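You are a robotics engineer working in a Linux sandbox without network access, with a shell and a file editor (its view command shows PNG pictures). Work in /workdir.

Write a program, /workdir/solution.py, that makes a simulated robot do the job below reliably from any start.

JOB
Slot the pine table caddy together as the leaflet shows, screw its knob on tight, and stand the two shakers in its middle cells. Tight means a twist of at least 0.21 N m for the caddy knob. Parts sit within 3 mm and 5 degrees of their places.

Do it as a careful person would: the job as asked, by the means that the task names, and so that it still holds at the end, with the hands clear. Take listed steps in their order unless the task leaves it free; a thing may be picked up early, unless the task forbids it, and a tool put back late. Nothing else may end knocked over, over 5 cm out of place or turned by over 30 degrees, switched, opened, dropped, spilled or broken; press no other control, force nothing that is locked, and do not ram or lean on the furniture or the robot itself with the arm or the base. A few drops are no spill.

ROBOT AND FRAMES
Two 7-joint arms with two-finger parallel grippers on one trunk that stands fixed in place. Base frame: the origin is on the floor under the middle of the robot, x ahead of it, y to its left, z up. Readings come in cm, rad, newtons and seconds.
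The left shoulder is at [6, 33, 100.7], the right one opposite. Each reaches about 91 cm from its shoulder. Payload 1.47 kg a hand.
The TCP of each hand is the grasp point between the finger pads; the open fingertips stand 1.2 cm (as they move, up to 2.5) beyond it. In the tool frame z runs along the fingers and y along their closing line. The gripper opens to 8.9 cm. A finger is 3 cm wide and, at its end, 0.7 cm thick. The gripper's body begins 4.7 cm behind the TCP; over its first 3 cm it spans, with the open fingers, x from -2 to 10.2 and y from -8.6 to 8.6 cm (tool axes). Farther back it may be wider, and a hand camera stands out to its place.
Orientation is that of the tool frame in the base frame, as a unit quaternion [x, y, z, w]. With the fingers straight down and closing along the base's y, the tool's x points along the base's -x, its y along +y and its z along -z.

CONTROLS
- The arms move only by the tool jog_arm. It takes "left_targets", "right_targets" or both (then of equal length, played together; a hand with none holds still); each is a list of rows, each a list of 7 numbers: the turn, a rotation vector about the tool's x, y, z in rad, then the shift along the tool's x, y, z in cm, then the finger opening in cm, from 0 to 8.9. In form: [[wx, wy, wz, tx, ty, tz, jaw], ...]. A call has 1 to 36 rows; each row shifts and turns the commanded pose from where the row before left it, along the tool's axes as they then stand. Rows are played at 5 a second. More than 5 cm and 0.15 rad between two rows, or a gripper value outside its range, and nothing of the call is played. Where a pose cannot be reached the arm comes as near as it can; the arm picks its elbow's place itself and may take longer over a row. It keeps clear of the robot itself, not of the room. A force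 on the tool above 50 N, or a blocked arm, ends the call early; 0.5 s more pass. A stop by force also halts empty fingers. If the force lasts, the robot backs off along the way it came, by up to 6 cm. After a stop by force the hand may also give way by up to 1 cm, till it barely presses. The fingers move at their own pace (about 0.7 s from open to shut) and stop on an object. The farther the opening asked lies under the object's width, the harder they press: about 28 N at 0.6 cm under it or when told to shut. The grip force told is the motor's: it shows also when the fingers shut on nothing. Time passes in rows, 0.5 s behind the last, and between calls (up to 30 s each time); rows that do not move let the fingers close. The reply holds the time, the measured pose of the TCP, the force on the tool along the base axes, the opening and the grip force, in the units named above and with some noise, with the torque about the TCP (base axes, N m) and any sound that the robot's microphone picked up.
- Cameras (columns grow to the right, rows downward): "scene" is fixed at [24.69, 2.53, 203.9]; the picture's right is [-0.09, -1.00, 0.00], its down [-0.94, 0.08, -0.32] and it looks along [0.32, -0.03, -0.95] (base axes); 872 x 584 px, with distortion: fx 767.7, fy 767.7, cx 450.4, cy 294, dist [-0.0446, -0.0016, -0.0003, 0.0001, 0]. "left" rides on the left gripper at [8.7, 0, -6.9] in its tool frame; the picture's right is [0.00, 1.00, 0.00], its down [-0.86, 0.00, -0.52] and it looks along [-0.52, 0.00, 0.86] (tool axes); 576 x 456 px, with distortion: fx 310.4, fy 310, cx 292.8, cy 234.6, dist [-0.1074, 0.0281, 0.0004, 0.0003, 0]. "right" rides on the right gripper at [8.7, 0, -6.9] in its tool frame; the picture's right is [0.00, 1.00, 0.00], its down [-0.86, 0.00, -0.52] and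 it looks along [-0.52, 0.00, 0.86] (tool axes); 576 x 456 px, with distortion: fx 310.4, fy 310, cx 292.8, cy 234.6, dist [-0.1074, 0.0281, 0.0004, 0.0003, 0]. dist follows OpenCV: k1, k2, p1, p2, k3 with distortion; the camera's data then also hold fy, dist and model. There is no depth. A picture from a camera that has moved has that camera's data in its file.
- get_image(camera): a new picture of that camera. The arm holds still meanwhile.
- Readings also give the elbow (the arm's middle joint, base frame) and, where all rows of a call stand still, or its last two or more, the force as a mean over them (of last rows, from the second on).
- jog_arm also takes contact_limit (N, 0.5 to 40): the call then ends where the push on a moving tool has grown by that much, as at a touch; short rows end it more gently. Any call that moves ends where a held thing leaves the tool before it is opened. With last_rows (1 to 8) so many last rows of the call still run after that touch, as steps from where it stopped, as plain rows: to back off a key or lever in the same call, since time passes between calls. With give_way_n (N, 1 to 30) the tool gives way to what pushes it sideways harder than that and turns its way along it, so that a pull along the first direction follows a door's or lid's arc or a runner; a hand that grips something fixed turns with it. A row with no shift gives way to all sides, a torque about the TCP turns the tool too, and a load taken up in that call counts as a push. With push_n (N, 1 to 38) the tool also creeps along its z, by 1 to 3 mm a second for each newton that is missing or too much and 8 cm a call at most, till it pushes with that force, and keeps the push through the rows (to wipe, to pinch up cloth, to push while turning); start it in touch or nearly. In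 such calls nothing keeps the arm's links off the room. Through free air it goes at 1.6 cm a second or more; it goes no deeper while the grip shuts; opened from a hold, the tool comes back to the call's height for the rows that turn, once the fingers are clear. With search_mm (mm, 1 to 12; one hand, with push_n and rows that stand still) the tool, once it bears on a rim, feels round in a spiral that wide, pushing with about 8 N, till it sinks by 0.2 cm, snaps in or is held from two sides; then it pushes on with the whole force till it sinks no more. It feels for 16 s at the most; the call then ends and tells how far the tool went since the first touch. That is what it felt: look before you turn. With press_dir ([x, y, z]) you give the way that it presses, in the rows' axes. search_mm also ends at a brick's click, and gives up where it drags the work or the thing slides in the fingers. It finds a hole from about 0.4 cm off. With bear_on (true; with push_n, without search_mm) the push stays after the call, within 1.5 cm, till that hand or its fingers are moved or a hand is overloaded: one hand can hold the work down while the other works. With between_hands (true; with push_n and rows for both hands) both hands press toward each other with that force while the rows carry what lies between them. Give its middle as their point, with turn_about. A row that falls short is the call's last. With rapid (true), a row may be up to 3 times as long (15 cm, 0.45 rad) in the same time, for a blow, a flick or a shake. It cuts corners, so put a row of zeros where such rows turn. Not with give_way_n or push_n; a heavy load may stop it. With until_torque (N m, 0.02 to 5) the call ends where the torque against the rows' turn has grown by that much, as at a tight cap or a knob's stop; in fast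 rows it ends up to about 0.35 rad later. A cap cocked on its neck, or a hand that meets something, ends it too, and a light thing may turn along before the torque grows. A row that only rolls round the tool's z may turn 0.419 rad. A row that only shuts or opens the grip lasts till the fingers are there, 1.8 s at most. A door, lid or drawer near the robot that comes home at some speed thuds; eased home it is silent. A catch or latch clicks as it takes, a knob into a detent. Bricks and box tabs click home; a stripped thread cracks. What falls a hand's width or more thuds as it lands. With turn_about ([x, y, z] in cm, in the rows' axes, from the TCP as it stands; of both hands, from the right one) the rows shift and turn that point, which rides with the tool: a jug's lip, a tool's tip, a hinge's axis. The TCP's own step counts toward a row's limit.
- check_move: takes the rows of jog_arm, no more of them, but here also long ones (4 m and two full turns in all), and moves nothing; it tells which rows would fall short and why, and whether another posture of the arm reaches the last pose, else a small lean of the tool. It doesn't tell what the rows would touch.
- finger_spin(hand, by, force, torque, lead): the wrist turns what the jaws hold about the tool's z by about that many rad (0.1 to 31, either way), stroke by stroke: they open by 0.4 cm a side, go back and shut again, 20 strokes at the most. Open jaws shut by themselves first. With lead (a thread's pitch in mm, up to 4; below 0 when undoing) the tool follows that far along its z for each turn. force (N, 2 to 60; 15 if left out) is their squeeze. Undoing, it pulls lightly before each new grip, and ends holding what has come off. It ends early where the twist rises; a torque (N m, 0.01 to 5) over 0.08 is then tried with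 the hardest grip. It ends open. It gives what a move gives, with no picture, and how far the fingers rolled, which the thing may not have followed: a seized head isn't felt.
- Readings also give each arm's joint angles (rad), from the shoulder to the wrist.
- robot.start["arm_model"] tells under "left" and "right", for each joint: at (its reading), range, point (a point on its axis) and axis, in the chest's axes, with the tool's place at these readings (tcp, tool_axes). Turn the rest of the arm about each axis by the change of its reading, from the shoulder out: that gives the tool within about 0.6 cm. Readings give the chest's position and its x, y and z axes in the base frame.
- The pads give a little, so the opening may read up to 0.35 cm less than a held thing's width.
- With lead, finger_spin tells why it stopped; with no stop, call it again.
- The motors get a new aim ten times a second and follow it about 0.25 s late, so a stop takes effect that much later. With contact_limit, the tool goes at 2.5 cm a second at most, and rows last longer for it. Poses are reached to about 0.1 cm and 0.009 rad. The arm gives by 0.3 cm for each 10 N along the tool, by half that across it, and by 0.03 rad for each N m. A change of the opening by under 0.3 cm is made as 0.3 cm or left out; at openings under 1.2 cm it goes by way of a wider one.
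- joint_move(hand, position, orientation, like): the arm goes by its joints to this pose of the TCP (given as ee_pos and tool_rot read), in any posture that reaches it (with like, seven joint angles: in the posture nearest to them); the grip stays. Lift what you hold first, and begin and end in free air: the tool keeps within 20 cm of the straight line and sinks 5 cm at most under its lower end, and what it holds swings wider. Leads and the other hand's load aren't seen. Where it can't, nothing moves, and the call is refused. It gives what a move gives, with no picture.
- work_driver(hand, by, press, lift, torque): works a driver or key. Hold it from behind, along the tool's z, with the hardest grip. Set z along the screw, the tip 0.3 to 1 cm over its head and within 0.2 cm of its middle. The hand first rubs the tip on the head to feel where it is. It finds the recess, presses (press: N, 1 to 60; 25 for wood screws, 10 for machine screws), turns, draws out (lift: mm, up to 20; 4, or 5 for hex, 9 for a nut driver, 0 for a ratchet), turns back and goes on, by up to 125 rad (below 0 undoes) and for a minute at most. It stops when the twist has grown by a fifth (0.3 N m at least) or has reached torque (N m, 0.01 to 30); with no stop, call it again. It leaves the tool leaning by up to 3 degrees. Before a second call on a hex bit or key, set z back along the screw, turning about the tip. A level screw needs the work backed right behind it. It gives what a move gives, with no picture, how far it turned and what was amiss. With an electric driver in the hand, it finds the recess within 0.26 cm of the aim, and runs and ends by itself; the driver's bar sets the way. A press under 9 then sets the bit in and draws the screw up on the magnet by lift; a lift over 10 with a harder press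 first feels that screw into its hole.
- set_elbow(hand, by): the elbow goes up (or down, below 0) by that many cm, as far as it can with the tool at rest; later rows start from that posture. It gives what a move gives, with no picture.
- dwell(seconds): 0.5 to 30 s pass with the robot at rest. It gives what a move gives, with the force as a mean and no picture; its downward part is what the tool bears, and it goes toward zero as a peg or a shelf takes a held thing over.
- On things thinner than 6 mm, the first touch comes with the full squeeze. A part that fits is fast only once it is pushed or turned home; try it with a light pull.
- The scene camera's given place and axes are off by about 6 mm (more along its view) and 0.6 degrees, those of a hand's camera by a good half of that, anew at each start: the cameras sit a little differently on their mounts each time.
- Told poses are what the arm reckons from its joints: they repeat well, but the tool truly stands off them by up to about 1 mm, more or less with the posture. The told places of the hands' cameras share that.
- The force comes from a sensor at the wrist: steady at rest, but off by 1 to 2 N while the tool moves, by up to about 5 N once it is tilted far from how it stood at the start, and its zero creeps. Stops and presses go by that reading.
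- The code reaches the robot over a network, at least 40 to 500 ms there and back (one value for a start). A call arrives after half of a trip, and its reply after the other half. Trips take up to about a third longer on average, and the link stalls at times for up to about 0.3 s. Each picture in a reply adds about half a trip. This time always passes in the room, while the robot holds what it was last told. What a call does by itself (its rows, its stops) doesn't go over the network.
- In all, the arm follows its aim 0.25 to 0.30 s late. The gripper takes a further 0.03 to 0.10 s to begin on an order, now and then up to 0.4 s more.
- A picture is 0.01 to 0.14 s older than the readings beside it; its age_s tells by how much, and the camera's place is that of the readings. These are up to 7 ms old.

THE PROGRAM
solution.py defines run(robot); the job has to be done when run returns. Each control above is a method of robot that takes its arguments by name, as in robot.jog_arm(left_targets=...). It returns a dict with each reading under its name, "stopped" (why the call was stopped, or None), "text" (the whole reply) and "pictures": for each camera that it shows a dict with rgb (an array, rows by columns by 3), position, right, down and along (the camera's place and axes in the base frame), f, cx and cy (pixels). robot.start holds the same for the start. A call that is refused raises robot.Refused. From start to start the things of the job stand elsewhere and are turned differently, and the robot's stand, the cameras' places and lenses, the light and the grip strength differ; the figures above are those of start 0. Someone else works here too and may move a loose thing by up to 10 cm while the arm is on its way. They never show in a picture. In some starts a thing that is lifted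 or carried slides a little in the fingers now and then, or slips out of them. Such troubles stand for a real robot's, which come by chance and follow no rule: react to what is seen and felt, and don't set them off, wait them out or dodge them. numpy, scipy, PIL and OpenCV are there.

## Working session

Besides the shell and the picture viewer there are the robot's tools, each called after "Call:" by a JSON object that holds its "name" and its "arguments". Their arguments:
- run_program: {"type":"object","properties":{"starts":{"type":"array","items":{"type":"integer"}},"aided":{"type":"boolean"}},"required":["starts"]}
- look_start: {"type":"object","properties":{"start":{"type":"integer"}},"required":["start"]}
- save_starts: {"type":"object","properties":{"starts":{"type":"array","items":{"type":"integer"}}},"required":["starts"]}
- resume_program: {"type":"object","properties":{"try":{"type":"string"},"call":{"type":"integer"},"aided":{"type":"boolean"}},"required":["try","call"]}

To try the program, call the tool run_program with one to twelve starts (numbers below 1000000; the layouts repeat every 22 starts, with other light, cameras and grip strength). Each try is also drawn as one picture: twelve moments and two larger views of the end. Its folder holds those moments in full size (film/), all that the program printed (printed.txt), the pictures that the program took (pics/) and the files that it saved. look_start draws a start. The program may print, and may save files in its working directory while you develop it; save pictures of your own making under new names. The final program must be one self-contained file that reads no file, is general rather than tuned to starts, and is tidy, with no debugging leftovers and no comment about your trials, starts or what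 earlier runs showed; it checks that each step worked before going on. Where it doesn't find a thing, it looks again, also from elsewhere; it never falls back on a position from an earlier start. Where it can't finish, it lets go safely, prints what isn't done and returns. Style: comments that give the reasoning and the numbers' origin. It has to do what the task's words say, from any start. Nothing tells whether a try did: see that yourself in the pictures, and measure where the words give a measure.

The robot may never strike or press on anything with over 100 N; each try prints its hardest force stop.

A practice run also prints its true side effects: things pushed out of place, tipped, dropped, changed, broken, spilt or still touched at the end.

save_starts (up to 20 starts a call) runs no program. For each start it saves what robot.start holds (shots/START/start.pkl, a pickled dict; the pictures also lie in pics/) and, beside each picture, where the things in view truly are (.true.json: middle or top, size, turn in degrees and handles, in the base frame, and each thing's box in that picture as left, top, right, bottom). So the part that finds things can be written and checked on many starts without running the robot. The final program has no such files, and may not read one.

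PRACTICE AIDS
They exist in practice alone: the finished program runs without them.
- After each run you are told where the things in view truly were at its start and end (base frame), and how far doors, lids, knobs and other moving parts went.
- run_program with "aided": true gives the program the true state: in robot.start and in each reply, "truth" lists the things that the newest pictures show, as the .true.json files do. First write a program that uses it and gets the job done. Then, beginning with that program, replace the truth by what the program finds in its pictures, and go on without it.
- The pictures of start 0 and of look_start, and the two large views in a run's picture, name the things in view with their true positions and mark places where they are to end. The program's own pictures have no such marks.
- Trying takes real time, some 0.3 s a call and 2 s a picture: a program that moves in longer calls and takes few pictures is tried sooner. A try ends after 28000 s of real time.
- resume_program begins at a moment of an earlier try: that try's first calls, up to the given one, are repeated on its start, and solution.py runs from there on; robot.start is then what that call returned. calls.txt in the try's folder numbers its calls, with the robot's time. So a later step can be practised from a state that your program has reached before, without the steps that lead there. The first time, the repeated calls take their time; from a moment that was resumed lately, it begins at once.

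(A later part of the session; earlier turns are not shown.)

Call:
{"name": "run_program", "arguments": {"starts": [114,115,116,117,118,119,120,121,122,123,124,125]}}

```text
start 114: the program ran to its end; ended at 773 s after 380 calls; force stops 0; side effects: none; picture: runs/026_start114/film.png
truly, at the start (base frame, cm): caddy floor middle [72.8, 7.3, 79.7], turned -90.0 degrees; side rail middle [67.7, 33.2, 78.0], turned 0.0 degrees; side rail middle [67.7, 27.2, 78.0], turned 0.0 degrees; cross board middle [73.3, -10.1, 78.2], turned 0.0 degrees; cross board middle [73.3, -15.3, 78.2], turned 0.0 degrees; cross board middle [73.3, -20.5, 78.2], turned 0.0 degrees; cross board middle [73.3, -25.7, 78.2], turned 0.0 degrees; middle rail middle [67.7, 39.2, 78.8], turned 0.0 degrees; salt shaker middle [58.7, -3.4, 79.5], turned 159.0 degrees; pepper shaker middle [58.9, -26.8, 79.5], turned -164.0 degrees; caddy knob middle [55.9, 11.9, 76.1], turned 155.0 degrees
truly, at the end (base frame, cm): caddy floor middle [60.4, 8.3, 79.7], turned -91.0 degrees; side rail middle [53.6, 8.3, 77.9], turned -90.0 degrees; side rail middle [67.2, 8.3, 77.9], turned -90.0 degrees; cross board middle [60.5, 18.5, 79.1], turned -1.0 degrees; cross board middle [60.4, 11.7, 79.1], turned 0.0 degrees; cross board middle [60.4, 4.9, 79.1], turned -1.0 degrees; cross board middle [60.4, -1.9, 79.1], turned 0.0 degrees; middle rail middle [60.4, 8.3, 79.7], turned -90.0 degrees; salt shaker middle [63.9, 8.3, 80.9], turned -141.0 degrees; pepper shaker middle [56.8, 8.3, 80.9], turned 167.0 degrees; caddy knob middle [60.4, 8.3, 86.9], turned 43.0 degrees; long board rack middle [67.7, 33.2, 75.7], turned -90.0 degrees
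The caddy is done.

start 115: the program ran to its end; ended at 815 s after 371 calls; force stops 0; side effects: none; picture: runs/026_start115/film.png
truly, at the start (base frame, cm): caddy floor middle [75.2, 17.7, 79.7], turned -8.0 degrees; side rail middle [68.9, 38.8, 78.0], turned -1.0 degrees; side rail middle [68.8, 32.8, 78.0], turned -1.0 degrees; cross board middle [73.5, -4.7, 78.2], turned -1.0 degrees; cross board middle [73.4, -9.9, 78.2], turned -1.0 degrees; cross board middle [73.3, -15.1, 78.2], turned -1.0 degrees; cross board middle [73.2, -20.3, 78.2], turned -1.0 degrees; middle rail middle [69.0, 44.8, 78.8], turned -1.0 degrees; salt shaker middle [70.4, 3.3, 79.5], turned -150.0 degrees; pepper shaker middle [55.1, -0.9, 79.5], turned 167.0 degrees; caddy knob middle [51.9, -30.1, 74.9], turned -42.0 degrees; short board rack middle [73.4, -12.5, 75.7], turned -91.0 degrees
truly, at the end (base frame, cm): caddy floor middle [60.6, 11.0, 79.7], turned -90.0 degrees; side rail middle [53.8, 11.0, 77.9], turned -90.0 degrees; side rail middle [67.4, 11.0, 77.9], turned -90.0 degrees; cross board middle [60.6, 21.2, 79.1], turned 0.0 degrees; cross board middle [60.6, 14.4, 79.1], turned 0.0 degrees; cross board middle [60.5, 7.6, 79.1], turned 0.0 degrees; cross board middle [60.5, 0.8, 79.1], turned 0.0 degrees; middle rail middle [60.5, 11.0, 79.7], turned -90.0 degrees; salt shaker middle [57.0, 11.0, 80.9], turned -121.0 degrees; pepper shaker middle [64.1, 11.0, 80.9], turned -138.0 degrees; caddy knob middle [60.6, 11.0, 86.9], turned -112.0 degrees; long board rack middle [68.9, 38.8, 75.7], turned -91.0 degrees
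The caddy is done.

start 116: the program ran to its end; ended at 794 s after 390 calls; force stops 0; side effects: none; picture: runs/026_start116/film.png
truly, at the start (base frame, cm): caddy floor middle [70.5, 6.8, 79.7], turned -9.0 degrees; side rail middle [69.0, 35.0, 78.0], turned 0.0 degrees; side rail middle [69.0, 29.0, 78.0], turned 0.0 degrees; cross board middle [74.5, -8.4, 78.2], turned 0.0 degrees; cross board middle [74.5, -13.6, 78.2], turned 0.0 degrees; cross board middle [74.5, -18.8, 78.2], turned 0.0 degrees; cross board middle [74.5, -24.0, 78.2], turned 0.0 degrees; middle rail middle [69.0, 41.0, 78.8], turned 0.0 degrees; salt shaker middle [59.0, -11.0, 79.5], turned -90.0 degrees; pepper shaker middle [66.4, -30.2, 78.3], turned 167.0 degrees; caddy knob middle [52.3, 1.9, 75.5], turned -178.0 degrees
truly, at the end (base frame, cm): caddy floor middle [61.8, 8.8, 79.7], turned -90.0 degrees; side rail middle [55.0, 8.7, 77.9], turned -90.0 degrees; side rail middle [68.6, 8.8, 77.9], turned -90.0 degrees; cross board middle [61.8, 19.0, 79.1], turned 0.0 degrees; cross board middle [61.8, 12.2, 79.1], turned 0.0 degrees; cross board middle [61.7, 5.4, 79.1], turned 0.0 degrees; cross board middle [61.8, -1.4, 79.1], turned 0.0 degrees; middle rail middle [61.8, 8.8, 79.7], turned -90.0 degrees; salt shaker middle [65.2, 8.8, 80.9], turned -30.0 degrees; pepper shaker middle [58.2, 8.8, 80.9], turned 137.0 degrees; caddy knob middle [61.8, 8.8, 86.9], turned -93.0 degrees; long board rack middle [69.0, 35.0, 75.7], turned -90.0 degrees
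slot in side rail 1: the side rail slipped out of the fingers
slot in cross board 1: the cross board slipped out of the fingers
The caddy is done.

start 117: the program ran to its end; ended at 760 s after 362 calls; force stops 0; side effects: none; picture: runs/026_start117/film.png
truly, at the start (base frame, cm): caddy floor middle [71.7, 13.5, 79.7], turned -2.0 degrees; side rail middle [69.8, 35.3, 78.0], turned 0.0 degrees; side rail middle [69.8, 29.3, 78.0], turned 0.0 degrees; cross board middle [75.5, -8.0, 78.2], turned 0.0 degrees; cross board middle [75.6, -13.2, 78.2], turned 0.0 degrees; cross board middle [75.6, -18.4, 78.2], turned 0.0 degrees; cross board middle [75.6, -23.6, 78.2], turned 0.0 degrees; middle rail middle [69.8, 41.3, 78.8], turned 0.0 degrees; salt shaker middle [59.2, -5.8, 79.5], turned -11.0 degrees; pepper shaker middle [62.4, -18.9, 79.5], turned 83.0 degrees; caddy knob middle [62.3, -24.9, 76.1], turned -60.0 degrees
truly, at the end (base frame, cm): caddy floor middle [62.8, 11.3, 79.7], turned -90.0 degrees; side rail middle [56.0, 11.3, 77.9], turned -90.0 degrees; side rail middle [69.6, 11.3, 77.9], turned -90.0 degrees; cross board middle [62.8, 21.5, 79.1], turned 0.0 degrees; cross board middle [62.8, 14.7, 79.1], turned 0.0 degrees; cross board middle [62.8, 7.9, 79.1], turned 0.0 degrees; cross board middle [62.8, 1.1, 79.1], turned 0.0 degrees; middle rail middle [62.8, 11.3, 79.7], turned -90.0 degrees; salt shaker middle [66.3, 11.3, 80.9], turned 49.0 degrees; pepper shaker middle [59.2, 11.3, 80.9], turned 162.0 degrees; caddy knob middle [62.8, 11.3, 86.9], turned -89.0 degrees; long board rack middle [69.8, 35.3, 75.7], turned -90.0 degrees
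The caddy is done.

start 118: the program ran to its end; ended at 710 s after 357 calls; force stops 0; side effects: none; picture: runs/026_start118/film.png
truly, at the start (base frame, cm): caddy floor middle [74.2, -0.1, 79.7], turned -91.0 degrees; side rail middle [69.7, 26.0, 78.0], turned -1.0 degrees; side rail middle [69.6, 20.0, 78.0], turned -1.0 degrees; cross board middle [74.4, -17.5, 78.2], turned -1.0 degrees; cross board middle [74.3, -22.7, 78.2], turned -1.0 degrees; cross board middle [74.2, -27.9, 78.2], turned -1.0 degrees; cross board middle [74.1, -33.1, 78.2], turned -1.0 degrees; middle rail middle [69.8, 32.0, 78.8], turned -1.0 degrees; salt shaker middle [58.8, -19.8, 79.5], turned -91.0 degrees; pepper shaker middle [61.7, -40.7, 78.3], turned -105.0 degrees; caddy knob middle [54.0, -6.5, 76.1], turned 84.0 degrees
truly, at the end (base frame, cm): caddy floor middle [61.8, 4.2, 79.7], turned -92.0 degrees; side rail middle [55.0, 4.5, 77.9], turned -92.0 degrees; side rail middle [68.6, 4.1, 77.9], turned -92.0 degrees; cross board middle [62.2, 14.5, 79.1], turned -2.0 degrees; cross board middle [61.9, 7.7, 79.1], turned -1.0 degrees; cross board middle [61.7, 0.9, 79.1], turned -2.0 degrees; cross board middle [61.5, -5.9, 79.1], turned -2.0 degrees; middle rail middle [61.8, 4.3, 79.7], turned -92.0 degrees; salt shaker middle [65.4, 4.2, 80.9], turned -73.0 degrees; pepper shaker middle [58.3, 4.4, 80.9], turned -117.0 degrees; caddy knob middle [61.8, 4.2, 86.9], turned -95.0 degrees; long board rack middle [69.7, 26.0, 75.7], turned -91.0 degrees; short board rack middle [74.2, -25.5, 75.7], turned -91.0 degrees
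The caddy is done.

start 119: the program ran to its end; ended at 817 s after 367 calls; force stops 0; side effects: none; picture: runs/026_start119/film.png
truly, at the start (base frame, cm): caddy floor middle [74.2, 12.8, 79.7], turned -90.0 degrees; side rail middle [69.3, 38.8, 78.0], turned 0.0 degrees; side rail middle [69.3, 32.8, 78.0], turned 0.0 degrees; cross board middle [74.6, -4.7, 78.2], turned 0.0 degrees; cross board middle [74.6, -9.9, 78.2], turned 0.0 degrees; cross board middle [74.5, -15.1, 78.2], turned 0.0 degrees; cross board middle [74.5, -20.3, 78.2], turned 0.0 degrees; middle rail middle [69.3, 44.8, 78.8], turned 0.0 degrees; salt shaker middle [59.2, 10.2, 79.5], turned 98.0 degrees; pepper shaker middle [53.6, -6.4, 79.5], turned 98.0 degrees; caddy knob middle [58.2, 26.0, 76.1], turned 17.0 degrees
truly, at the end (base frame, cm): caddy floor middle [61.6, 10.7, 79.7], turned -90.0 degrees; side rail middle [54.8, 10.8, 77.9], turned -90.0 degrees; side rail middle [68.4, 10.7, 77.9], turned -90.0 degrees; cross board middle [61.7, 20.9, 79.1], turned 0.0 degrees; cross board middle [61.7, 14.1, 79.1], turned 0.0 degrees; cross board middle [61.7, 7.3, 79.1], turned 0.0 degrees; cross board middle [61.7, 0.6, 79.1], turned 0.0 degrees; middle rail middle [61.7, 10.7, 79.7], turned -90.0 degrees; salt shaker middle [58.0, 10.7, 80.9], turned 138.0 degrees; pepper shaker middle [65.2, 10.7, 80.9], turned 142.0 degrees; caddy knob middle [61.6, 10.7, 86.9], turned -92.0 degrees; long board rack middle [69.3, 38.6, 75.7], turned -91.0 degrees
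The caddy is done.

start 120: the program ran to its end; ended at 696 s after 369 calls; force stops 0; side effects: none; picture: runs/026_start120/film.png
truly, at the start (base frame, cm): caddy floor middle [74.1, 14.4, 79.7], turned -92.0 degrees; side rail middle [69.8, 40.5, 78.0], turned -2.0 degrees; side rail middle [69.7, 34.5, 78.0], turned -2.0 degrees; cross board middle [74.1, -3.0, 78.2], turned -2.0 degrees; cross board middle [74.0, -8.2, 78.2], turned -2.0 degrees; cross board middle [73.9, -13.4, 78.2], turned -2.0 degrees; cross board middle [73.7, -18.6, 78.2], turned -2.0 degrees; middle rail middle [70.0, 46.5, 78.8], turned -2.0 degrees; salt shaker middle [60.7, -1.7, 79.5], turned 11.0 degrees; pepper shaker middle [57.9, -10.2, 79.5], turned 121.0 degrees; caddy knob middle [55.6, 17.7, 76.1], turned 120.0 degrees
truly, at the end (base frame, cm): caddy floor middle [61.8, 12.8, 79.7], turned -92.0 degrees; side rail middle [55.0, 13.0, 77.9], turned -92.0 degrees; side rail middle [68.6, 12.6, 77.9], turned -92.0 degrees; cross board middle [62.2, 23.0, 79.1], turned -2.0 degrees; cross board middle [61.9, 16.2, 79.1], turned -2.0 degrees; cross board middle [61.7, 9.4, 79.1], turned -2.0 degrees; cross board middle [61.4, 2.6, 79.1], turned -2.0 degrees; middle rail middle [61.8, 12.8, 79.7], turned -92.0 degrees; salt shaker middle [65.4, 12.7, 80.9], turned 59.0 degrees; pepper shaker middle [58.3, 13.0, 80.9], turned 179.0 degrees; caddy knob middle [61.8, 12.8, 86.9], turned -96.0 degrees; long board rack middle [69.8, 40.5, 75.7], turned -92.0 degrees
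The caddy is done.

start 121: the program ran to its end; ended at 682 s after 345 calls; force stops 0; side effects: none; picture: runs/026_start121/film.png
truly, at the start (base frame, cm): caddy floor middle [68.3, 11.6, 79.7], turned 177.0 degrees; side rail middle [69.2, 32.4, 78.0], turned 0.0 degrees; side rail middle [69.2, 26.4, 78.0], turned 0.0 degrees; cross board middle [74.9, -11.0, 78.2], turned 0.0 degrees; cross board middle [75.0, -16.2, 78.2], turned 0.0 degrees; cross board middle [75.0, -21.4, 78.2], turned 0.0 degrees; cross board middle [75.0, -26.6, 78.2], turned 0.0 degrees; middle rail middle [69.2, 38.4, 78.8], turned 0.0 degrees; salt shaker middle [62.2, -7.5, 79.5], turned -170.0 degrees; pepper shaker middle [63.9, -32.4, 78.3], turned 50.0 degrees; caddy knob middle [56.6, -29.9, 75.5], turned -119.0 degrees
truly, at the end (base frame, cm): caddy floor middle [61.9, 9.7, 79.7], turned 90.0 degrees; side rail middle [55.1, 9.8, 77.9], turned -90.0 degrees; side rail middle [68.7, 9.8, 77.9], turned -90.0 degrees; cross board middle [61.9, 20.0, 79.1], turned 0.0 degrees; cross board middle [62.0, 13.2, 79.1], turned 0.0 degrees; cross board middle [62.0, 6.4, 79.1], turned 0.0 degrees; cross board middle [61.9, -0.4, 79.1], turned 0.0 degrees; middle rail middle [61.9, 9.8, 79.7], turned -90.0 degrees; salt shaker middle [65.5, 9.7, 80.9], turned -110.0 degrees; pepper shaker middle [58.4, 9.7, 80.9], turned 22.0 degrees; caddy knob middle [61.9, 9.7, 86.9], turned -107.0 degrees; long board rack middle [69.2, 32.4, 75.7], turned -90.0 degrees
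lay the caddy floor ready: the caddy floor has been moved
The caddy is done.

start 122: the program ran to its end; ended at 661 s after 356 calls; force stops 0; side effects: none; picture: runs/026_start122/film.png
truly, at the start (base frame, cm): caddy floor middle [74.0, 9.0, 79.7], turned -90.0 degrees; side rail middle [69.0, 35.0, 78.0], turned 0.0 degrees; side rail middle [69.0, 29.0, 78.0], turned 0.0 degrees; cross board middle [74.5, -8.4, 78.2], turned 0.0 degrees; cross board middle [74.5, -13.6, 78.2], turned 0.0 degrees; cross board middle [74.5, -18.8, 78.2], turned 0.0 degrees; cross board middle [74.5, -24.0, 78.2], turned 0.0 degrees; middle rail middle [69.0, 41.0, 78.8], turned 0.0 degrees; salt shaker middle [59.7, -1.4, 79.5], turned -142.0 degrees; pepper shaker middle [65.7, -30.5, 78.3], turned -33.0 degrees; caddy knob middle [56.3, -23.6, 76.1], turned 118.0 degrees; green cutting board middle [69.0, 9.0, 74.1], turned -90.0 degrees; short board rack middle [74.5, -16.2, 75.7], turned -90.0 degrees; long board rack middle [69.0, 35.0, 75.7], turned -90.0 degrees
truly, at the end (base frame, cm): caddy floor middle [61.9, 8.6, 79.7], turned -91.0 degrees; side rail middle [55.1, 8.7, 77.9], turned -91.0 degrees; side rail middle [68.7, 8.5, 77.9], turned -91.0 degrees; cross board middle [62.1, 18.8, 79.1], turned -1.0 degrees; cross board middle [62.0, 12.0, 79.1], turned -1.0 degrees; cross board middle [61.9, 5.2, 79.1], turned -1.0 degrees; cross board middle [61.7, -1.6, 79.1], turned -1.0 degrees; middle rail middle [61.9, 8.6, 79.7], turned -91.0 degrees; salt shaker middle [65.4, 8.5, 80.9], turned -83.0 degrees; pepper shaker middle [58.4, 8.7, 80.9], turned -64.0 degrees; caddy knob middle [61.9, 8.6, 86.9], turned -95.0 degrees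; long board rack middle [69.0, 35.0, 75.7], turned -90.0 degrees
The caddy is done.

start 123: the program ran to its end; ended at 1011 s after 448 calls; force stops 0; side effects: none; picture: runs/026_start123/film.png
truly, at the start (base frame, cm): caddy floor middle [73.4, 9.3, 79.7], turned -91.0 degrees; side rail middle [68.9, 35.4, 78.0], turned -1.0 degrees; side rail middle [68.8, 29.4, 78.0], turned -1.0 degrees; cross board middle [73.5, -8.1, 78.2], turned -1.0 degrees; cross board middle [73.4, -13.3, 78.2], turned -1.0 degrees; cross board middle [73.3, -18.5, 78.2], turned -1.0 degrees; cross board middle [73.2, -23.7, 78.2], turned -1.0 degrees; middle rail middle [69.1, 41.4, 78.8], turned -1.0 degrees; salt shaker middle [58.0, 5.4, 79.5], turned 166.0 degrees; pepper shaker middle [57.7, -24.9, 79.5], turned 37.0 degrees; caddy knob middle [54.9, -3.8, 76.1], turned 107.0 degrees; short board rack middle [73.4, -15.9, 75.7], turned -91.0 degrees
truly, at the end (base frame, cm): caddy floor middle [61.0, 8.2, 79.7], turned -91.0 degrees; side rail middle [54.2, 8.3, 77.9], turned -91.0 degrees; side rail middle [67.8, 8.1, 77.9], turned -91.0 degrees; cross board middle [61.2, 18.4, 79.1], turned -1.0 degrees; cross board middle [61.1, 11.6, 79.1], turned -1.0 degrees; cross board middle [61.0, 4.8, 79.1], turned -1.0 degrees; cross board middle [60.9, -2.0, 79.1], turned -1.0 degrees; middle rail middle [61.0, 8.2, 79.7], turned -91.0 degrees; salt shaker middle [64.6, 8.2, 80.9], turned -164.0 degrees; pepper shaker middle [57.5, 8.3, 80.9], turned -164.0 degrees; caddy knob middle [61.0, 8.2, 86.9], turned -94.0 degrees; long board rack middle [68.9, 35.4, 75.7], turned -91.0 degrees
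lay the caddy floor ready: the caddy floor slipped out of the fingers
stand shaker 2 in its cell: the shaker slipped out of the fingers
The caddy is done.

start 124: the program ran to its end; ended at 762 s after 342 calls; force stops 0; side effects: none; picture: runs/026_start124/film.png
truly, at the start (base frame, cm): caddy floor middle [65.8, 9.3, 79.7], turned -87.0 degrees; side rail middle [69.0, 35.0, 78.0], turned 0.0 degrees; side rail middle [69.0, 29.0, 78.0], turned 0.0 degrees; cross board middle [74.5, -8.4, 78.2], turned 0.0 degrees; cross board middle [74.5, -13.6, 78.2], turned 0.0 degrees; cross board middle [74.5, -18.8, 78.2], turned 0.0 degrees; cross board middle [74.5, -24.0, 78.2], turned 0.0 degrees; middle rail middle [69.0, 41.0, 78.8], turned 0.0 degrees; salt shaker middle [59.0, -11.0, 79.5], turned -90.0 degrees; pepper shaker middle [59.0, -26.2, 79.5], turned 46.0 degrees; caddy knob middle [51.3, -18.5, 75.6], turned -140.0 degrees; green cutting board middle [69.0, 9.0, 74.1], turned -90.0 degrees; long board rack middle [69.0, 35.0, 75.7], turned -90.0 degrees
truly, at the end (base frame, cm): caddy floor middle [62.3, 8.7, 79.7], turned -90.0 degrees; side rail middle [55.5, 8.7, 77.9], turned -90.0 degrees; side rail middle [69.1, 8.7, 77.9], turned -90.0 degrees; cross board middle [62.4, 18.9, 79.1], turned 0.0 degrees; cross board middle [62.3, 12.0, 79.1], turned 0.0 degrees; cross board middle [62.3, 5.3, 79.1], turned 0.0 degrees; cross board middle [62.2, -1.6, 79.1], turned 0.0 degrees; middle rail middle [62.3, 8.6, 79.7], turned -91.0 degrees; salt shaker middle [65.7, 8.7, 80.9], turned -29.0 degrees; pepper shaker middle [58.8, 8.6, 80.9], turned 21.0 degrees; caddy knob middle [62.3, 8.7, 86.9], turned -137.0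 degrees; long board rack middle [69.0, 35.0, 75.7], turned -90.0 degrees
The caddy is done.

start 125: the program ran to its end; ended at 746 s after 370 calls; force stops 0; side effects: none; picture: runs/026_start125/film.png
truly, at the start (base frame, cm): caddy floor middle [74.2, -3.1, 79.7], turned -89.0 degrees; side rail middle [68.6, 22.8, 78.0], turned 1.0 degrees; side rail middle [68.7, 16.8, 78.0], turned 1.0 degrees; cross board middle [75.0, -20.4, 78.2], turned 1.0 degrees; cross board middle [75.1, -25.6, 78.2], turned 1.0 degrees; cross board middle [75.2, -30.8, 78.2], turned 1.0 degrees; cross board middle [75.3, -36.0, 78.2], turned 1.0 degrees; middle rail middle [68.5, 28.8, 78.8], turned 1.0 degrees; salt shaker middle [58.5, -18.0, 79.5], turned -137.0 degrees; pepper shaker middle [61.4, -41.5, 78.3], turned 4.0 degrees; caddy knob middle [55.4, -4.3, 76.1], turned 61.0 degrees; long board rack middle [68.6, 22.8, 75.7], turned -89.0 degrees; green cutting board middle [69.2, -3.2, 74.1], turned -89.0 degrees
truly, at the end (base frame, cm): caddy floor middle [61.9, -5.3, 79.7], turned -89.0 degrees; side rail middle [55.1, -5.4, 77.9], turned -89.0 degrees; side rail middle [68.7, -5.2, 77.9], turned -89.0 degrees; cross board middle [61.7, 4.9, 79.1], turned 1.0 degrees; cross board middle [61.8, -1.9, 79.1], turned 1.0 degrees; cross board middle [62.0, -8.7, 79.1], turned 1.0 degrees; cross board middle [62.1, -15.5, 79.1], turned 1.0 degrees; middle rail middle [61.9, -5.3, 79.7], turned -89.0 degrees; salt shaker middle [65.4, -5.3, 80.9], turned -135.0 degrees; pepper shaker middle [58.3, -5.4, 80.9], turned -6.0 degrees; caddy knob middle [61.9, -5.3, 86.9], turned 60.0 degrees; long board rack middle [68.6, 22.8, 75.7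], turned -89.0 degrees; short board rack middle [75.2, -28.2, 75.7], turned -89.0 degrees
The caddy is done.
```

```bash
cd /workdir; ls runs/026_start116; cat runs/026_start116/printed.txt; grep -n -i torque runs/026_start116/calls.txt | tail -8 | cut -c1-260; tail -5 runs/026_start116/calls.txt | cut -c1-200
```

```text
calls.txt
film
film.png
pics
printed.txt
solution.py
slot in side rail 1: the side rail slipped out of the fingers
slot in cross board 1: the cross board slipped out of the fingers
The caddy is done.
386 789.1 s jog_arm
387 789.2 s get_image
388 789.5 s get_image
389 793.3 s jog_arm
390 794.4 s jog_arm
```

View /workdir/runs/026_start116/film.png

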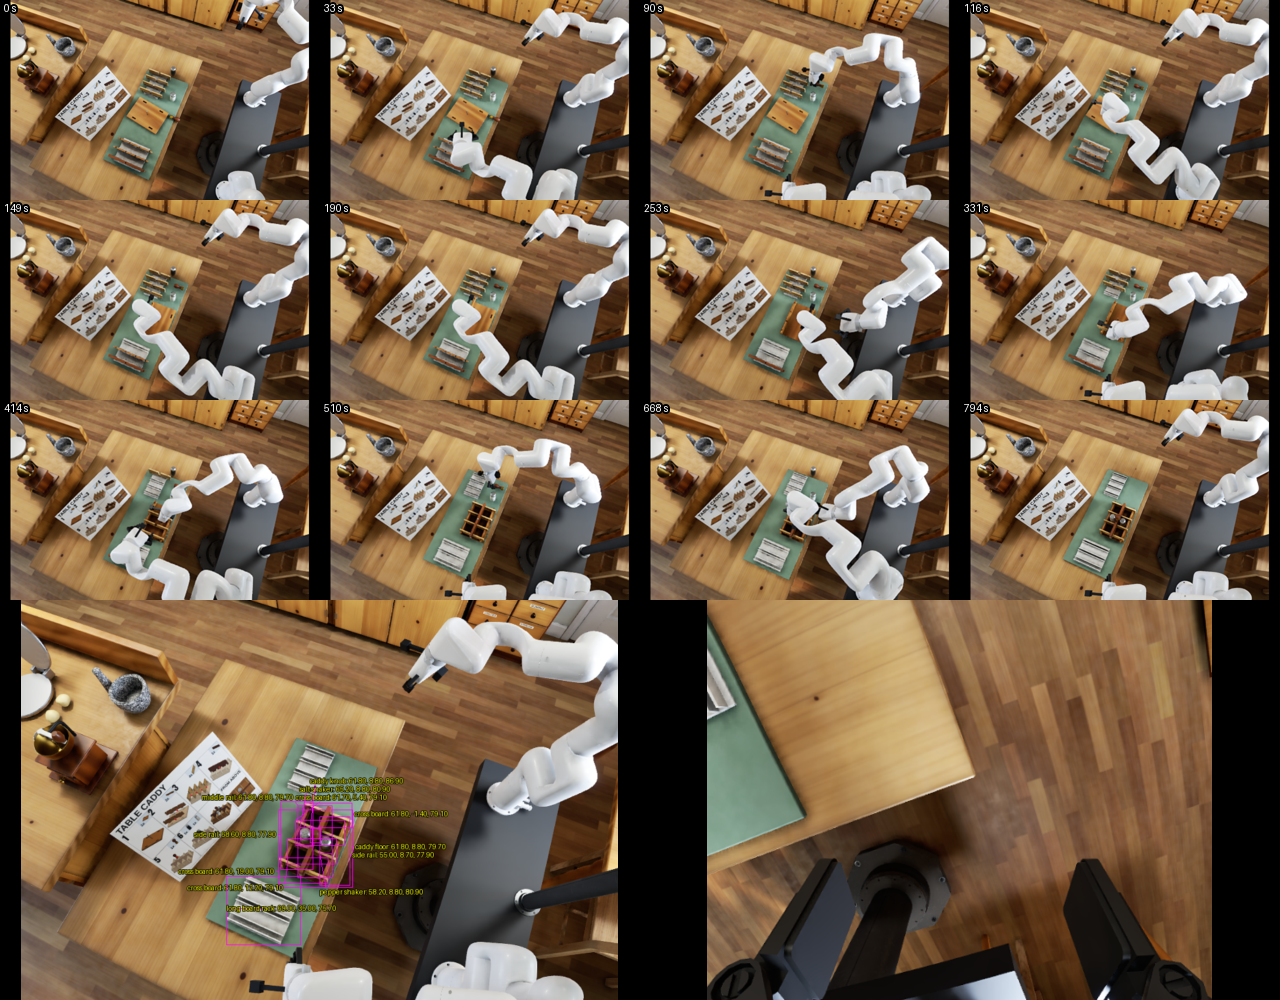

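View /workdir/runs/026_start123/film.png

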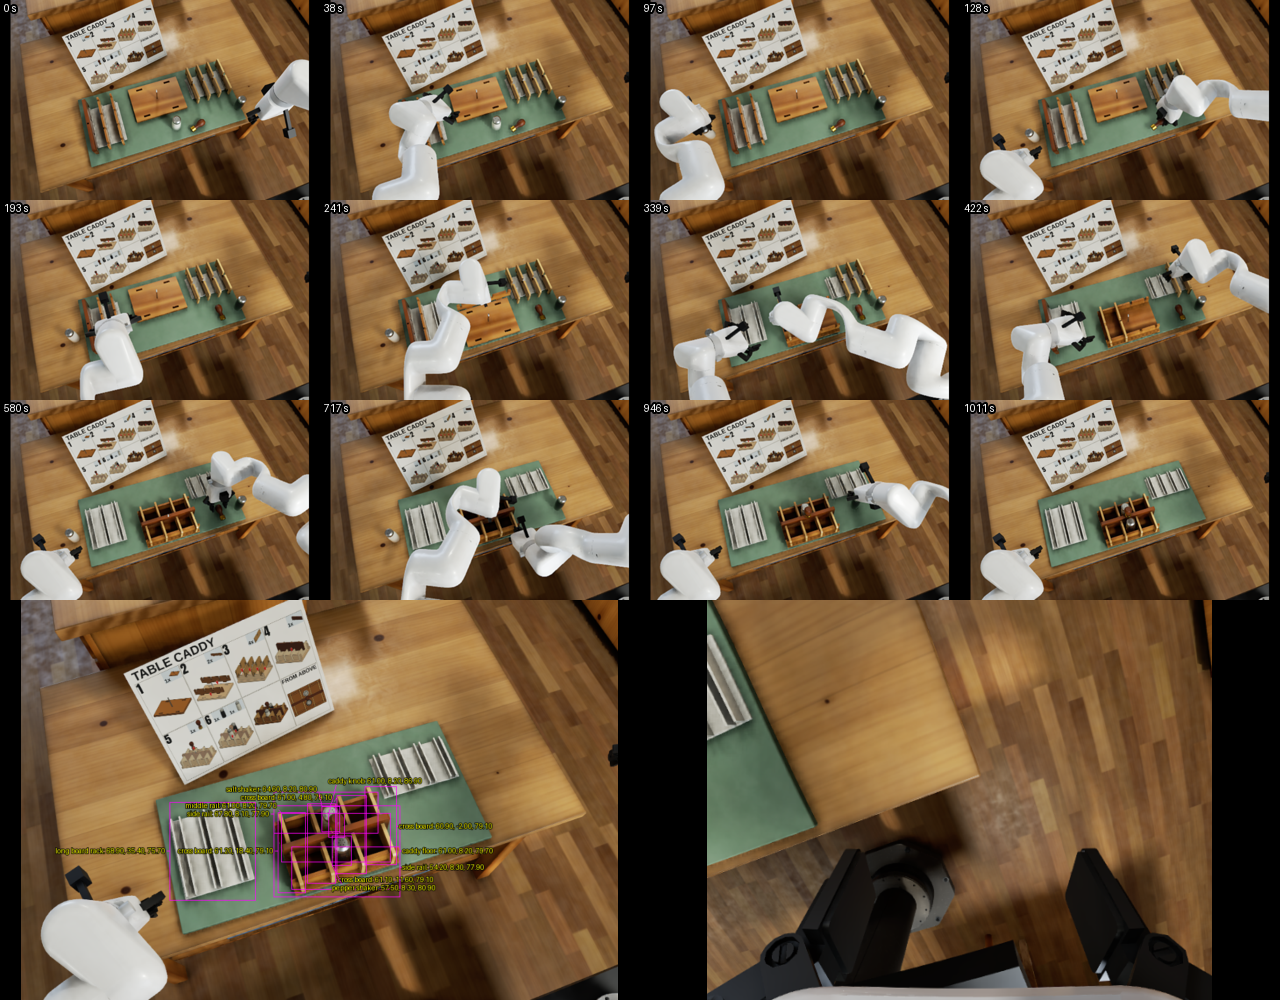

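```bash
cd /workdir; cat src/50_arm.py
```

```text
# ---------------------------------------------------------------- the arms

# From the arm model: TCP to wrist along and across the tool; the two long links, and how far
# each is kinked from the axis that it rolls about.
HAND_LENGTH, WRIST_OFFSET = 24.7, 7.6
UPPER_ARM, FOREARM, KINKS = 29.77, 35.12, vec(10.2, 12.7) * DEG
STRETCH = UPPER_ARM + FOREARM - 1.5     # the elbow is never made quite straight
CAMERA = vec(8.7, 0, -6.9)              # in the tool frame
CAMERA_TILT = 31 * DEG                  # the tool's tilt at which the camera looks straight down
SLIDE = vec(0.4, 0.03, 0.4, 0.5 * DEG, 5 * DEG, 0.5 * DEG)  # of a thing between the pads
ROLL = vec(0, 0, 0, 2 * DEG, 0, 2 * DEG)                    # a thick thing may also roll there


class Dropped(Trouble):
    """A held thing has left the fingers."""

    def __init__(self, body):
        super().__init__(f"the {body.name} slipped out of the fingers")
        self.body = body


class Refusal(Trouble):
    """The robot didn't take an order."""


class Arm:
    def __init__(self, robot, side):
        self.robot, self.side, self.sign = robot, side, 1 if side == "left" else -1
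        start = robot.start
        model = start["arm_model"][side]
        chest = Frame(start["chest position"], np.array(start["chest axes"]).T)
        self.q0, self.limits = np.array(model["at"]), np.array(model["range"]).T
        self.joints, self.axes = chest.out(model["point"]), unit(model["axis"] @ chest.R.T)
        self.tool0 = chest @ Frame(model["tcp"], np.array(model["tool_axes"]).T)
        self.shoulder = self.joints[0]
        aside = self.shoulder + vec(44, 16 * self.sign, 0)     # beside the work, above all of it
        self.rest = Frame(aside, tool_axes(self.azimuth(aside), 15 * DEG))
        self.tool, self.mount = Frame(), Frame()    # measured pose; the camera's mounting error
        self.pinch = Frame(parent=self.tool)        # a held thing rides with this and may slide
        self.held, self.other = None, None
        self.taken_at = None                        # the tool's pose when it took what it holds
        self.jaw, self.jaw_sent = OPEN, None        # the opening asked for
        self.read(start)

    def read(self, reply):
        turn = Rotation.from_quat(reply[self.side + "_tool_rot"]).as_matrix()
        self.tool.put(Frame(reply[self.side + "_ee_pos"], turn))
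        self.q = np.array(reply[self.side + "_joint angles"])
        self.gap = reply[self.side + "_finger_gap"]
        self.force = np.array(reply[self.side + "_wrist_force"])

    # -- what the arm can reach

    def links(self, q):
        """The tool's pose, and each joint's axis and place."""
        link, axes, points = Frame(), [], []
        for joint, axis, angle in zip(self.joints, self.axes, q - self.q0):
            axes.append(link.R @ axis)
            points.append(link.out(joint))
            R = rot(axis * angle)
            link = link @ Frame(joint - R @ joint, R)
        return link @ self.tool0, np.array(axes), np.array(points)

    def solve(self, pose):
        """Joint angles, elbow and wrist for a pose (or a stack), with the elbow straight up. The
        wrist is bent down or sideways if that takes at most 2 rad of forearm roll, else up."""
        down, up = self._solve(pose, 1), self._solve(pose, -1)
        return [np.where(np.abs(down[0][..., 4:5]) < 2, a, b) for a, b in zip(down, up)]

    def posture(self, pose):
        return self.solve(pose)[0]

    def _solve(self, pose, bend):
        x, z = pose.R[..., 0], pose.R[..., 2]
        flange = pose.t - HAND_LENGTH * z - self.shoulder
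        offset = square_to(unit(flange * [1, 1, 0]) + EZ, z)
        for _ in range(5):      # the wrist's place and the forearm's direction depend on each other
            wrist = flange - WRIST_OFFSET * offset
            cosine = (dot(wrist, wrist) - UPPER_ARM ** 2 - FOREARM ** 2) / (2 * UPPER_ARM * FOREARM)
            elbow = np.arccos(np.clip(cosine, -1, 1))
            lift = (np.arccos(unit(wrist)[..., 2]) - KINKS[0]
                    - np.arctan2(FOREARM * np.sin(elbow), UPPER_ARM + FOREARM * np.cos(elbow)))
            elbow += KINKS.sum()
            ahead, pitch = unit(wrist * [1, 1, 0]), (lift + elbow)[..., None]
            forearm = np.sin(pitch) * ahead + np.cos(pitch) * EZ
            offset = unit(offset + 2 * bend * square_to(forearm, z))
        under = np.cos(pitch) * ahead - np.sin(pitch) * EZ
        mirror = -self.sign
        q = np.stack([mirror * heading(ahead), lift, 0 * lift, elbow,
                      mirror * angle_about(forearm, under, bend * square_to(z, forearm)),
                      bend * np.arccos(np.clip(dot(forearm, z), -1, 1)),
                      mirror * angle_about(z, offset, x)], -1)
        upper = lift[..., None] + KINKS[0]
        return (q, self.shoulder + UPPER_ARM * (np.sin(upper) * ahead + np.cos(upper) * EZ),
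                self.shoulder + wrist)

    def follow(self, q, poses):
        """The joint angles after a path, or None if it comes near a joint's limit or a straight
        wrist, where the arm would wind itself up. The arm moves its joints as little as it can."""
        weights = vec(1, 1, 1, 30, 30, 30)      # 1 rad counts as 30 cm
        low, high = self.limits + [[0.12], [-0.12]]
        for pose in [*poses, poses[-1]]:
            now, axes, points = self.links(q)
            J = (np.c_[np.cross(axes, now.t - points), axes] * weights).T
            miss = weights * np.r_[pose.t - now.t, rotvec(pose.R @ now.R.T)]
            q = q + J.T @ np.linalg.solve(J @ J.T + 0.3 * np.eye(6), miss)
            if abs(q[5]) < 0.15 or np.any((q < low) | (q > high)):
                return None
        return q

    def azimuth(self, point):
        return heading(point - self.shoulder)

    def spare(self, pose):
        """How much farther (cm) the arm could stretch at this pose."""
        z = pose.R[..., 2]
        flange = pose.t - HAND_LENGTH * z - self.shoulder
        return STRETCH - norm(flange - WRIST_OFFSET * square_to(flange, z), axis=-1)

    def twist(self, pose):
        """How far the hand is turned from having its camera on the side away from the shoulder."""
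        return wrap(heading(np.cross(EZ, pose.R[:, 1])) - self.azimuth(pose.t))

    def strain(self, poses, rise=0.0):
        """How awkward each pose and the way up from it are for this arm; infinite if too much."""
        low = poses if isinstance(poses, Frame) else stack(poses)
        both = stack([low, low.moved(EZ * np.reshape(rise, (-1, 1)))])
        (q, _, wrist), spare = self.solve(both), self.spare(both)
        roll, bend, turn = q[..., 4], q[..., 5], q[..., 6]
        camera_up, fingers_up = low.R[:, 2, 0], low.R[:, 2, 2]
        # How far hand and wrist reach toward the other arm's half of the table.
        crossing = (0.02 * np.maximum(10 - self.sign * low.t[:, 1], 0)
                    + 0.08 * np.maximum(5 - self.sign * wrist[..., 1], 0))
        cost = (0.025 * np.maximum(7 - spare, 0) ** 2 + (turn / 1.9) ** 4 + 0.25 * roll ** 2
                + 3 * (bend < 0) + (0.35 / np.maximum(np.abs(bend), 0.17)) ** 3
                + (1 + fingers_up) ** 2 + crossing)
        bad = ((spare < -0.3) | (np.abs(turn) > 2.6) | (np.abs(bend) < 0.12) | (bend < -1.4)
               | (q[..., 3] > 2.9) | (camera_up < -0.6) | (fingers_up > 0.1))
        return np.where(bad, np.inf, cost).max(0)

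    def path(self, a, b):
        """Close poses from a to b, turning the way that keeps the last joint within its range."""
        yaws = [self.azimuth(p.t) + self.twist(p) for p in (a, b)]
        a, b = (Frame(p.t, spin(-yaw) @ p.R) for p, yaw in zip((a, b), yaws))
        distance, angle = a.apart(b)
        n = int(max(distance / 1.5, angle / (6 * DEG), abs(yaws[1] - yaws[0]) / (6 * DEG))) + 1
        poses = [(a.toward(b, s), yaws[0] + s * (yaws[1] - yaws[0]))
                 for s in np.arange(1, n + 1) / n]
        return [self.leaned(Frame(p.t, spin(yaw) @ p.R)) for p, yaw in poses]

    def leaned(self, pose):
        """The pose, leaned toward the shoulder as far as it takes to bring it within reach."""
        axis = spin(self.azimuth(pose.t)) @ -EY
        for _ in range(40):
            if self.spare(pose) >= -0.3:
                break
            pose = Frame(pose.t, rot(axis * DEG) @ pose.R)
        return pose

    def balls(self, *poses, gap=None):
        """Hand, wrist and forearm as balls in the base frame: at these poses, or as they are."""
        hand = hand_balls(round(self.gap if gap is None else gap, 1))
        elbows, wrists = self.solve(stack(poses))[1:] if poses else self.links(self.q)[2][3:5, None]
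        forearm = [np.c_[wrists + s * (elbows - wrists), np.full(len(wrists), radius)]
                   for s, radius in ((0, 6.5), (0.25, 5.5), (0.5, 5.5), (0.75, 5.5))]
        return np.vstack([pose.carry(hand) for pose in poses or [self.tool]] + forearm)

    def load(self, *poses):
        """The held thing as balls: with the tool at these poses, or as it is."""
        if not self.held:
            return np.zeros((0, 4))
        return np.vstack([(pose @ self.in_hand()).carry(self.held.balls)
                          for pose in poses or [self.tool]])

    def sag(self):
        """How far the held thing can sink unnoticed. It can slide as far as the pads overlap it,
        and a board that is held off its middle then also swings, so that one end droops."""
        if not self.held or is_turned(self.held):
            return 1.2 if self.held else 0.0
        lever = norm((self.held.middle() - self.pinch.world().t)[:2])
        return 3.0 + 2 * min(lever, 2.2)

    def swept(self, *poses, gap=None):
        """The room to keep free for the arm and for its load, which may have slid down."""
        load = self.load(*poses)
        return np.vstack([self.balls(*poses, gap=gap), load, load - vec(0, 0, self.sag(), 0)])

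    def over_source(self, height):
        """The tool's pose over where the load came from, with its underside at this height."""
        low = (self.load(self.taken_at) @ vec(0, 0, 1, -1)).min()
        return self.taken_at.moved(EZ * (height - low))

    def in_hand(self):
        return self.pinch @ self.held

    def leeway(self):
        """How far a fit may move the held thing between the pads, as standard deviations."""
        free = SLIDE + ROLL * (self.gap > 1.5)
        if is_turned(self.held):    # a turn about its own axis doesn't show
            free[3:] *= 1 - self.held.R[:, 2] ** 2
        return free

    # -- moving

    def call(self, control, **arguments):
        try:
            reply = getattr(self.robot, control)(**arguments)
        except self.robot.Refused as refusal:
            raise Refusal(f"{control} was refused: {refusal}") from None
        self.read(reply)
        self.other.read(reply)
        stopped = reply["stopped"] or ""
        if "left the tool" in stopped and control == "jog_arm":
            self.call("dwell", seconds=0.6)     # the fingers need that long to close on nothing
        for arm in (self, self.other):
            if arm.held and arm.gap < 0.25:
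                raise Dropped(arm.let_go())
        return stopped

    def play(self, rows, **options):
        """Play rows of (turn, shift); returns why they were stopped, if they were."""
        if self.jaw != self.jaw_sent:       # a row of its own lasts till the fingers are there
            rows = [np.zeros(6), *rows]
        rows, self.jaw_sent = [[*map(float, row), float(self.jaw)] for row in rows], self.jaw
        for first in range(0, len(rows), 36):
            targets = {self.side + "_targets": rows[first:first + 36]}
            stopped = self.call("jog_arm", **targets, **options)
            if stopped:
                return stopped
        return ""

    def rows(self, leg, pace):
        """Rows along a list of poses, starting and ending gently."""
        turn = 0.1 if self.held else 0.14       # a row may turn 0.15 rad
        effort = np.cumsum([0] + [max(np.divide(a.apart(b), (pace, turn))) + 1e-9
                                  for a, b in zip(leg, leg[1:])])
        full = int(np.ceil(effort[-1] - 1.25))
        steps = [0.5] + [1] * full + [0.5, 0.25] if effort[-1] > 0.6 else [1]
        marks = np.interp(np.cumsum(steps) / sum(steps) * effort[-1], effort, np.arange(len(leg)))
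        index = np.minimum(marks.astype(int), len(leg) - 2)
        poses = [leg[0]] + [leg[i].toward(leg[i + 1], m - i) for i, m in zip(index, marks)]
        moves = [a.inverse() @ b for a, b in zip(poses, poses[1:])]
        return [np.r_[rotvec(move.R), move.t] for move in moves]

    def move(self, *legs, pace=None, **options):
        """Go through poses, or lists of poses that are passed without slowing down."""
        rows, at = [], self.tool.world()
        for leg in legs:
            leg = [at, *(leg if isinstance(leg, list) else [leg])]
            rows += self.rows(leg, pace or (3.0 if self.held else 4.5))
            at = leg[-1]
        # A row at rest lets the arm, which follows 0.3 s late, arrive before it is read.
        return self.play(rows + [np.zeros(6)], **options)

    def go(self, *legs, **options):
        """A move through free air that has to arrive."""
        goal = legs[-1][-1] if isinstance(legs[-1], list) else legs[-1]
        for way in (legs, [goal]):
            force = self.force
            stopped = self.move(*way, **options)
            if self.at(goal) and "passed its limit" not in stopped:
                return
            push = self.force - force
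            if norm(push) > 7:      # tilting the hand changes the reading by 5 N at most
                self.move(self.tool.moved(2 * unit(push)), pace=1)
            if norm(push) > 7 or "passed its limit" in stopped:
                raise Trouble(f"the {self.side} hand met something")
            if not self.at(goal, 3, 6 * DEG):
                break
        raise Trouble(f"the {self.side} hand didn't arrive: {stopped or 'it fell short'}")

    def at(self, pose, distance=0.35, angle=1.3 * DEG):
        return np.all(np.less(self.tool.apart(pose), (distance, angle)))

    def feel(self, goal, force, pace=0.3, enough=0.0):
        """Go straight on till something resists; returns how much of the way is left.

        The force reading wavers while the tool moves, so a stop with more than `enough` of
        the way left counts only if a second try gets no farther.
        """
        way, left = unit(goal.t - self.tool.t), np.inf
        for _ in range(5):
            stopped = self.move(goal, pace=pace, contact_limit=force)
            before, left = left, (goal.t - self.tool.t) @ way
            if not stopped or left <= enough or before - left < 0.1:
                break
        return left

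    def swing_to(self, pose, like=None):
        """Go by the joints, as a rule into the elbow-up posture; only for poses in free air."""
        like = self.posture(pose) if like is None else like
        self.call("joint_move", hand=self.side, position=pose.t.tolist(), like=like.tolist(),
                  orientation=Rotation.from_matrix(pose.R).as_quat().tolist())

    def busy(self):
        return self.held or self.jaw == 0

    def set_jaw(self, opening):
        self.jaw, self.jaw_sent = opening, None
        self.play([])

    def hold(self, body, point):
        """Note that the body is in the fingers, which touch it round this point."""
        pose = body.world()
        self.pinch.put(Frame(point, self.tool.R), self.tool)
        body.put(pose, self.pinch)
        self.pinch.t[1] = 0     # the fingers have centred it
        if body.shapes is SHAKER:   # and they turn a cylinder square to them
            R = swing(body.R[:, 2], square_to(body.R[:, 2], EY))
            body.t, body.R = R @ body.t, R @ body.R
        self.held, self.taken_at = body, self.tool.world()
        body.home, body.tipped = None, False

    def let_go(self):
        body, self.held = self.held, None
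        body.put(body.world())
        return body

    def look(self):
        picture = self.robot.get_image(camera=self.side)["pictures"][self.side]
        hands = [Body("hand", hand_shapes(round(arm.gap, 1)), arm.tool.t, arm.tool.R)
                 for arm in (self, self.other)]
        return View(picture, self.mount, hands)


def camera_pose(target, yaw, slope, distance, raised=0.0):
    """The tool pose that puts the camera `distance` from a target, seeing it `slope` from the
    vertical toward `yaw`, and `raised` above the picture's middle, clear of the fingers."""
    R = tool_axes(yaw, CAMERA_TILT + slope - raised)
    return Frame(target - distance * tool_axes(yaw, slope)[:, 2] - R @ CAMERA, R)
```

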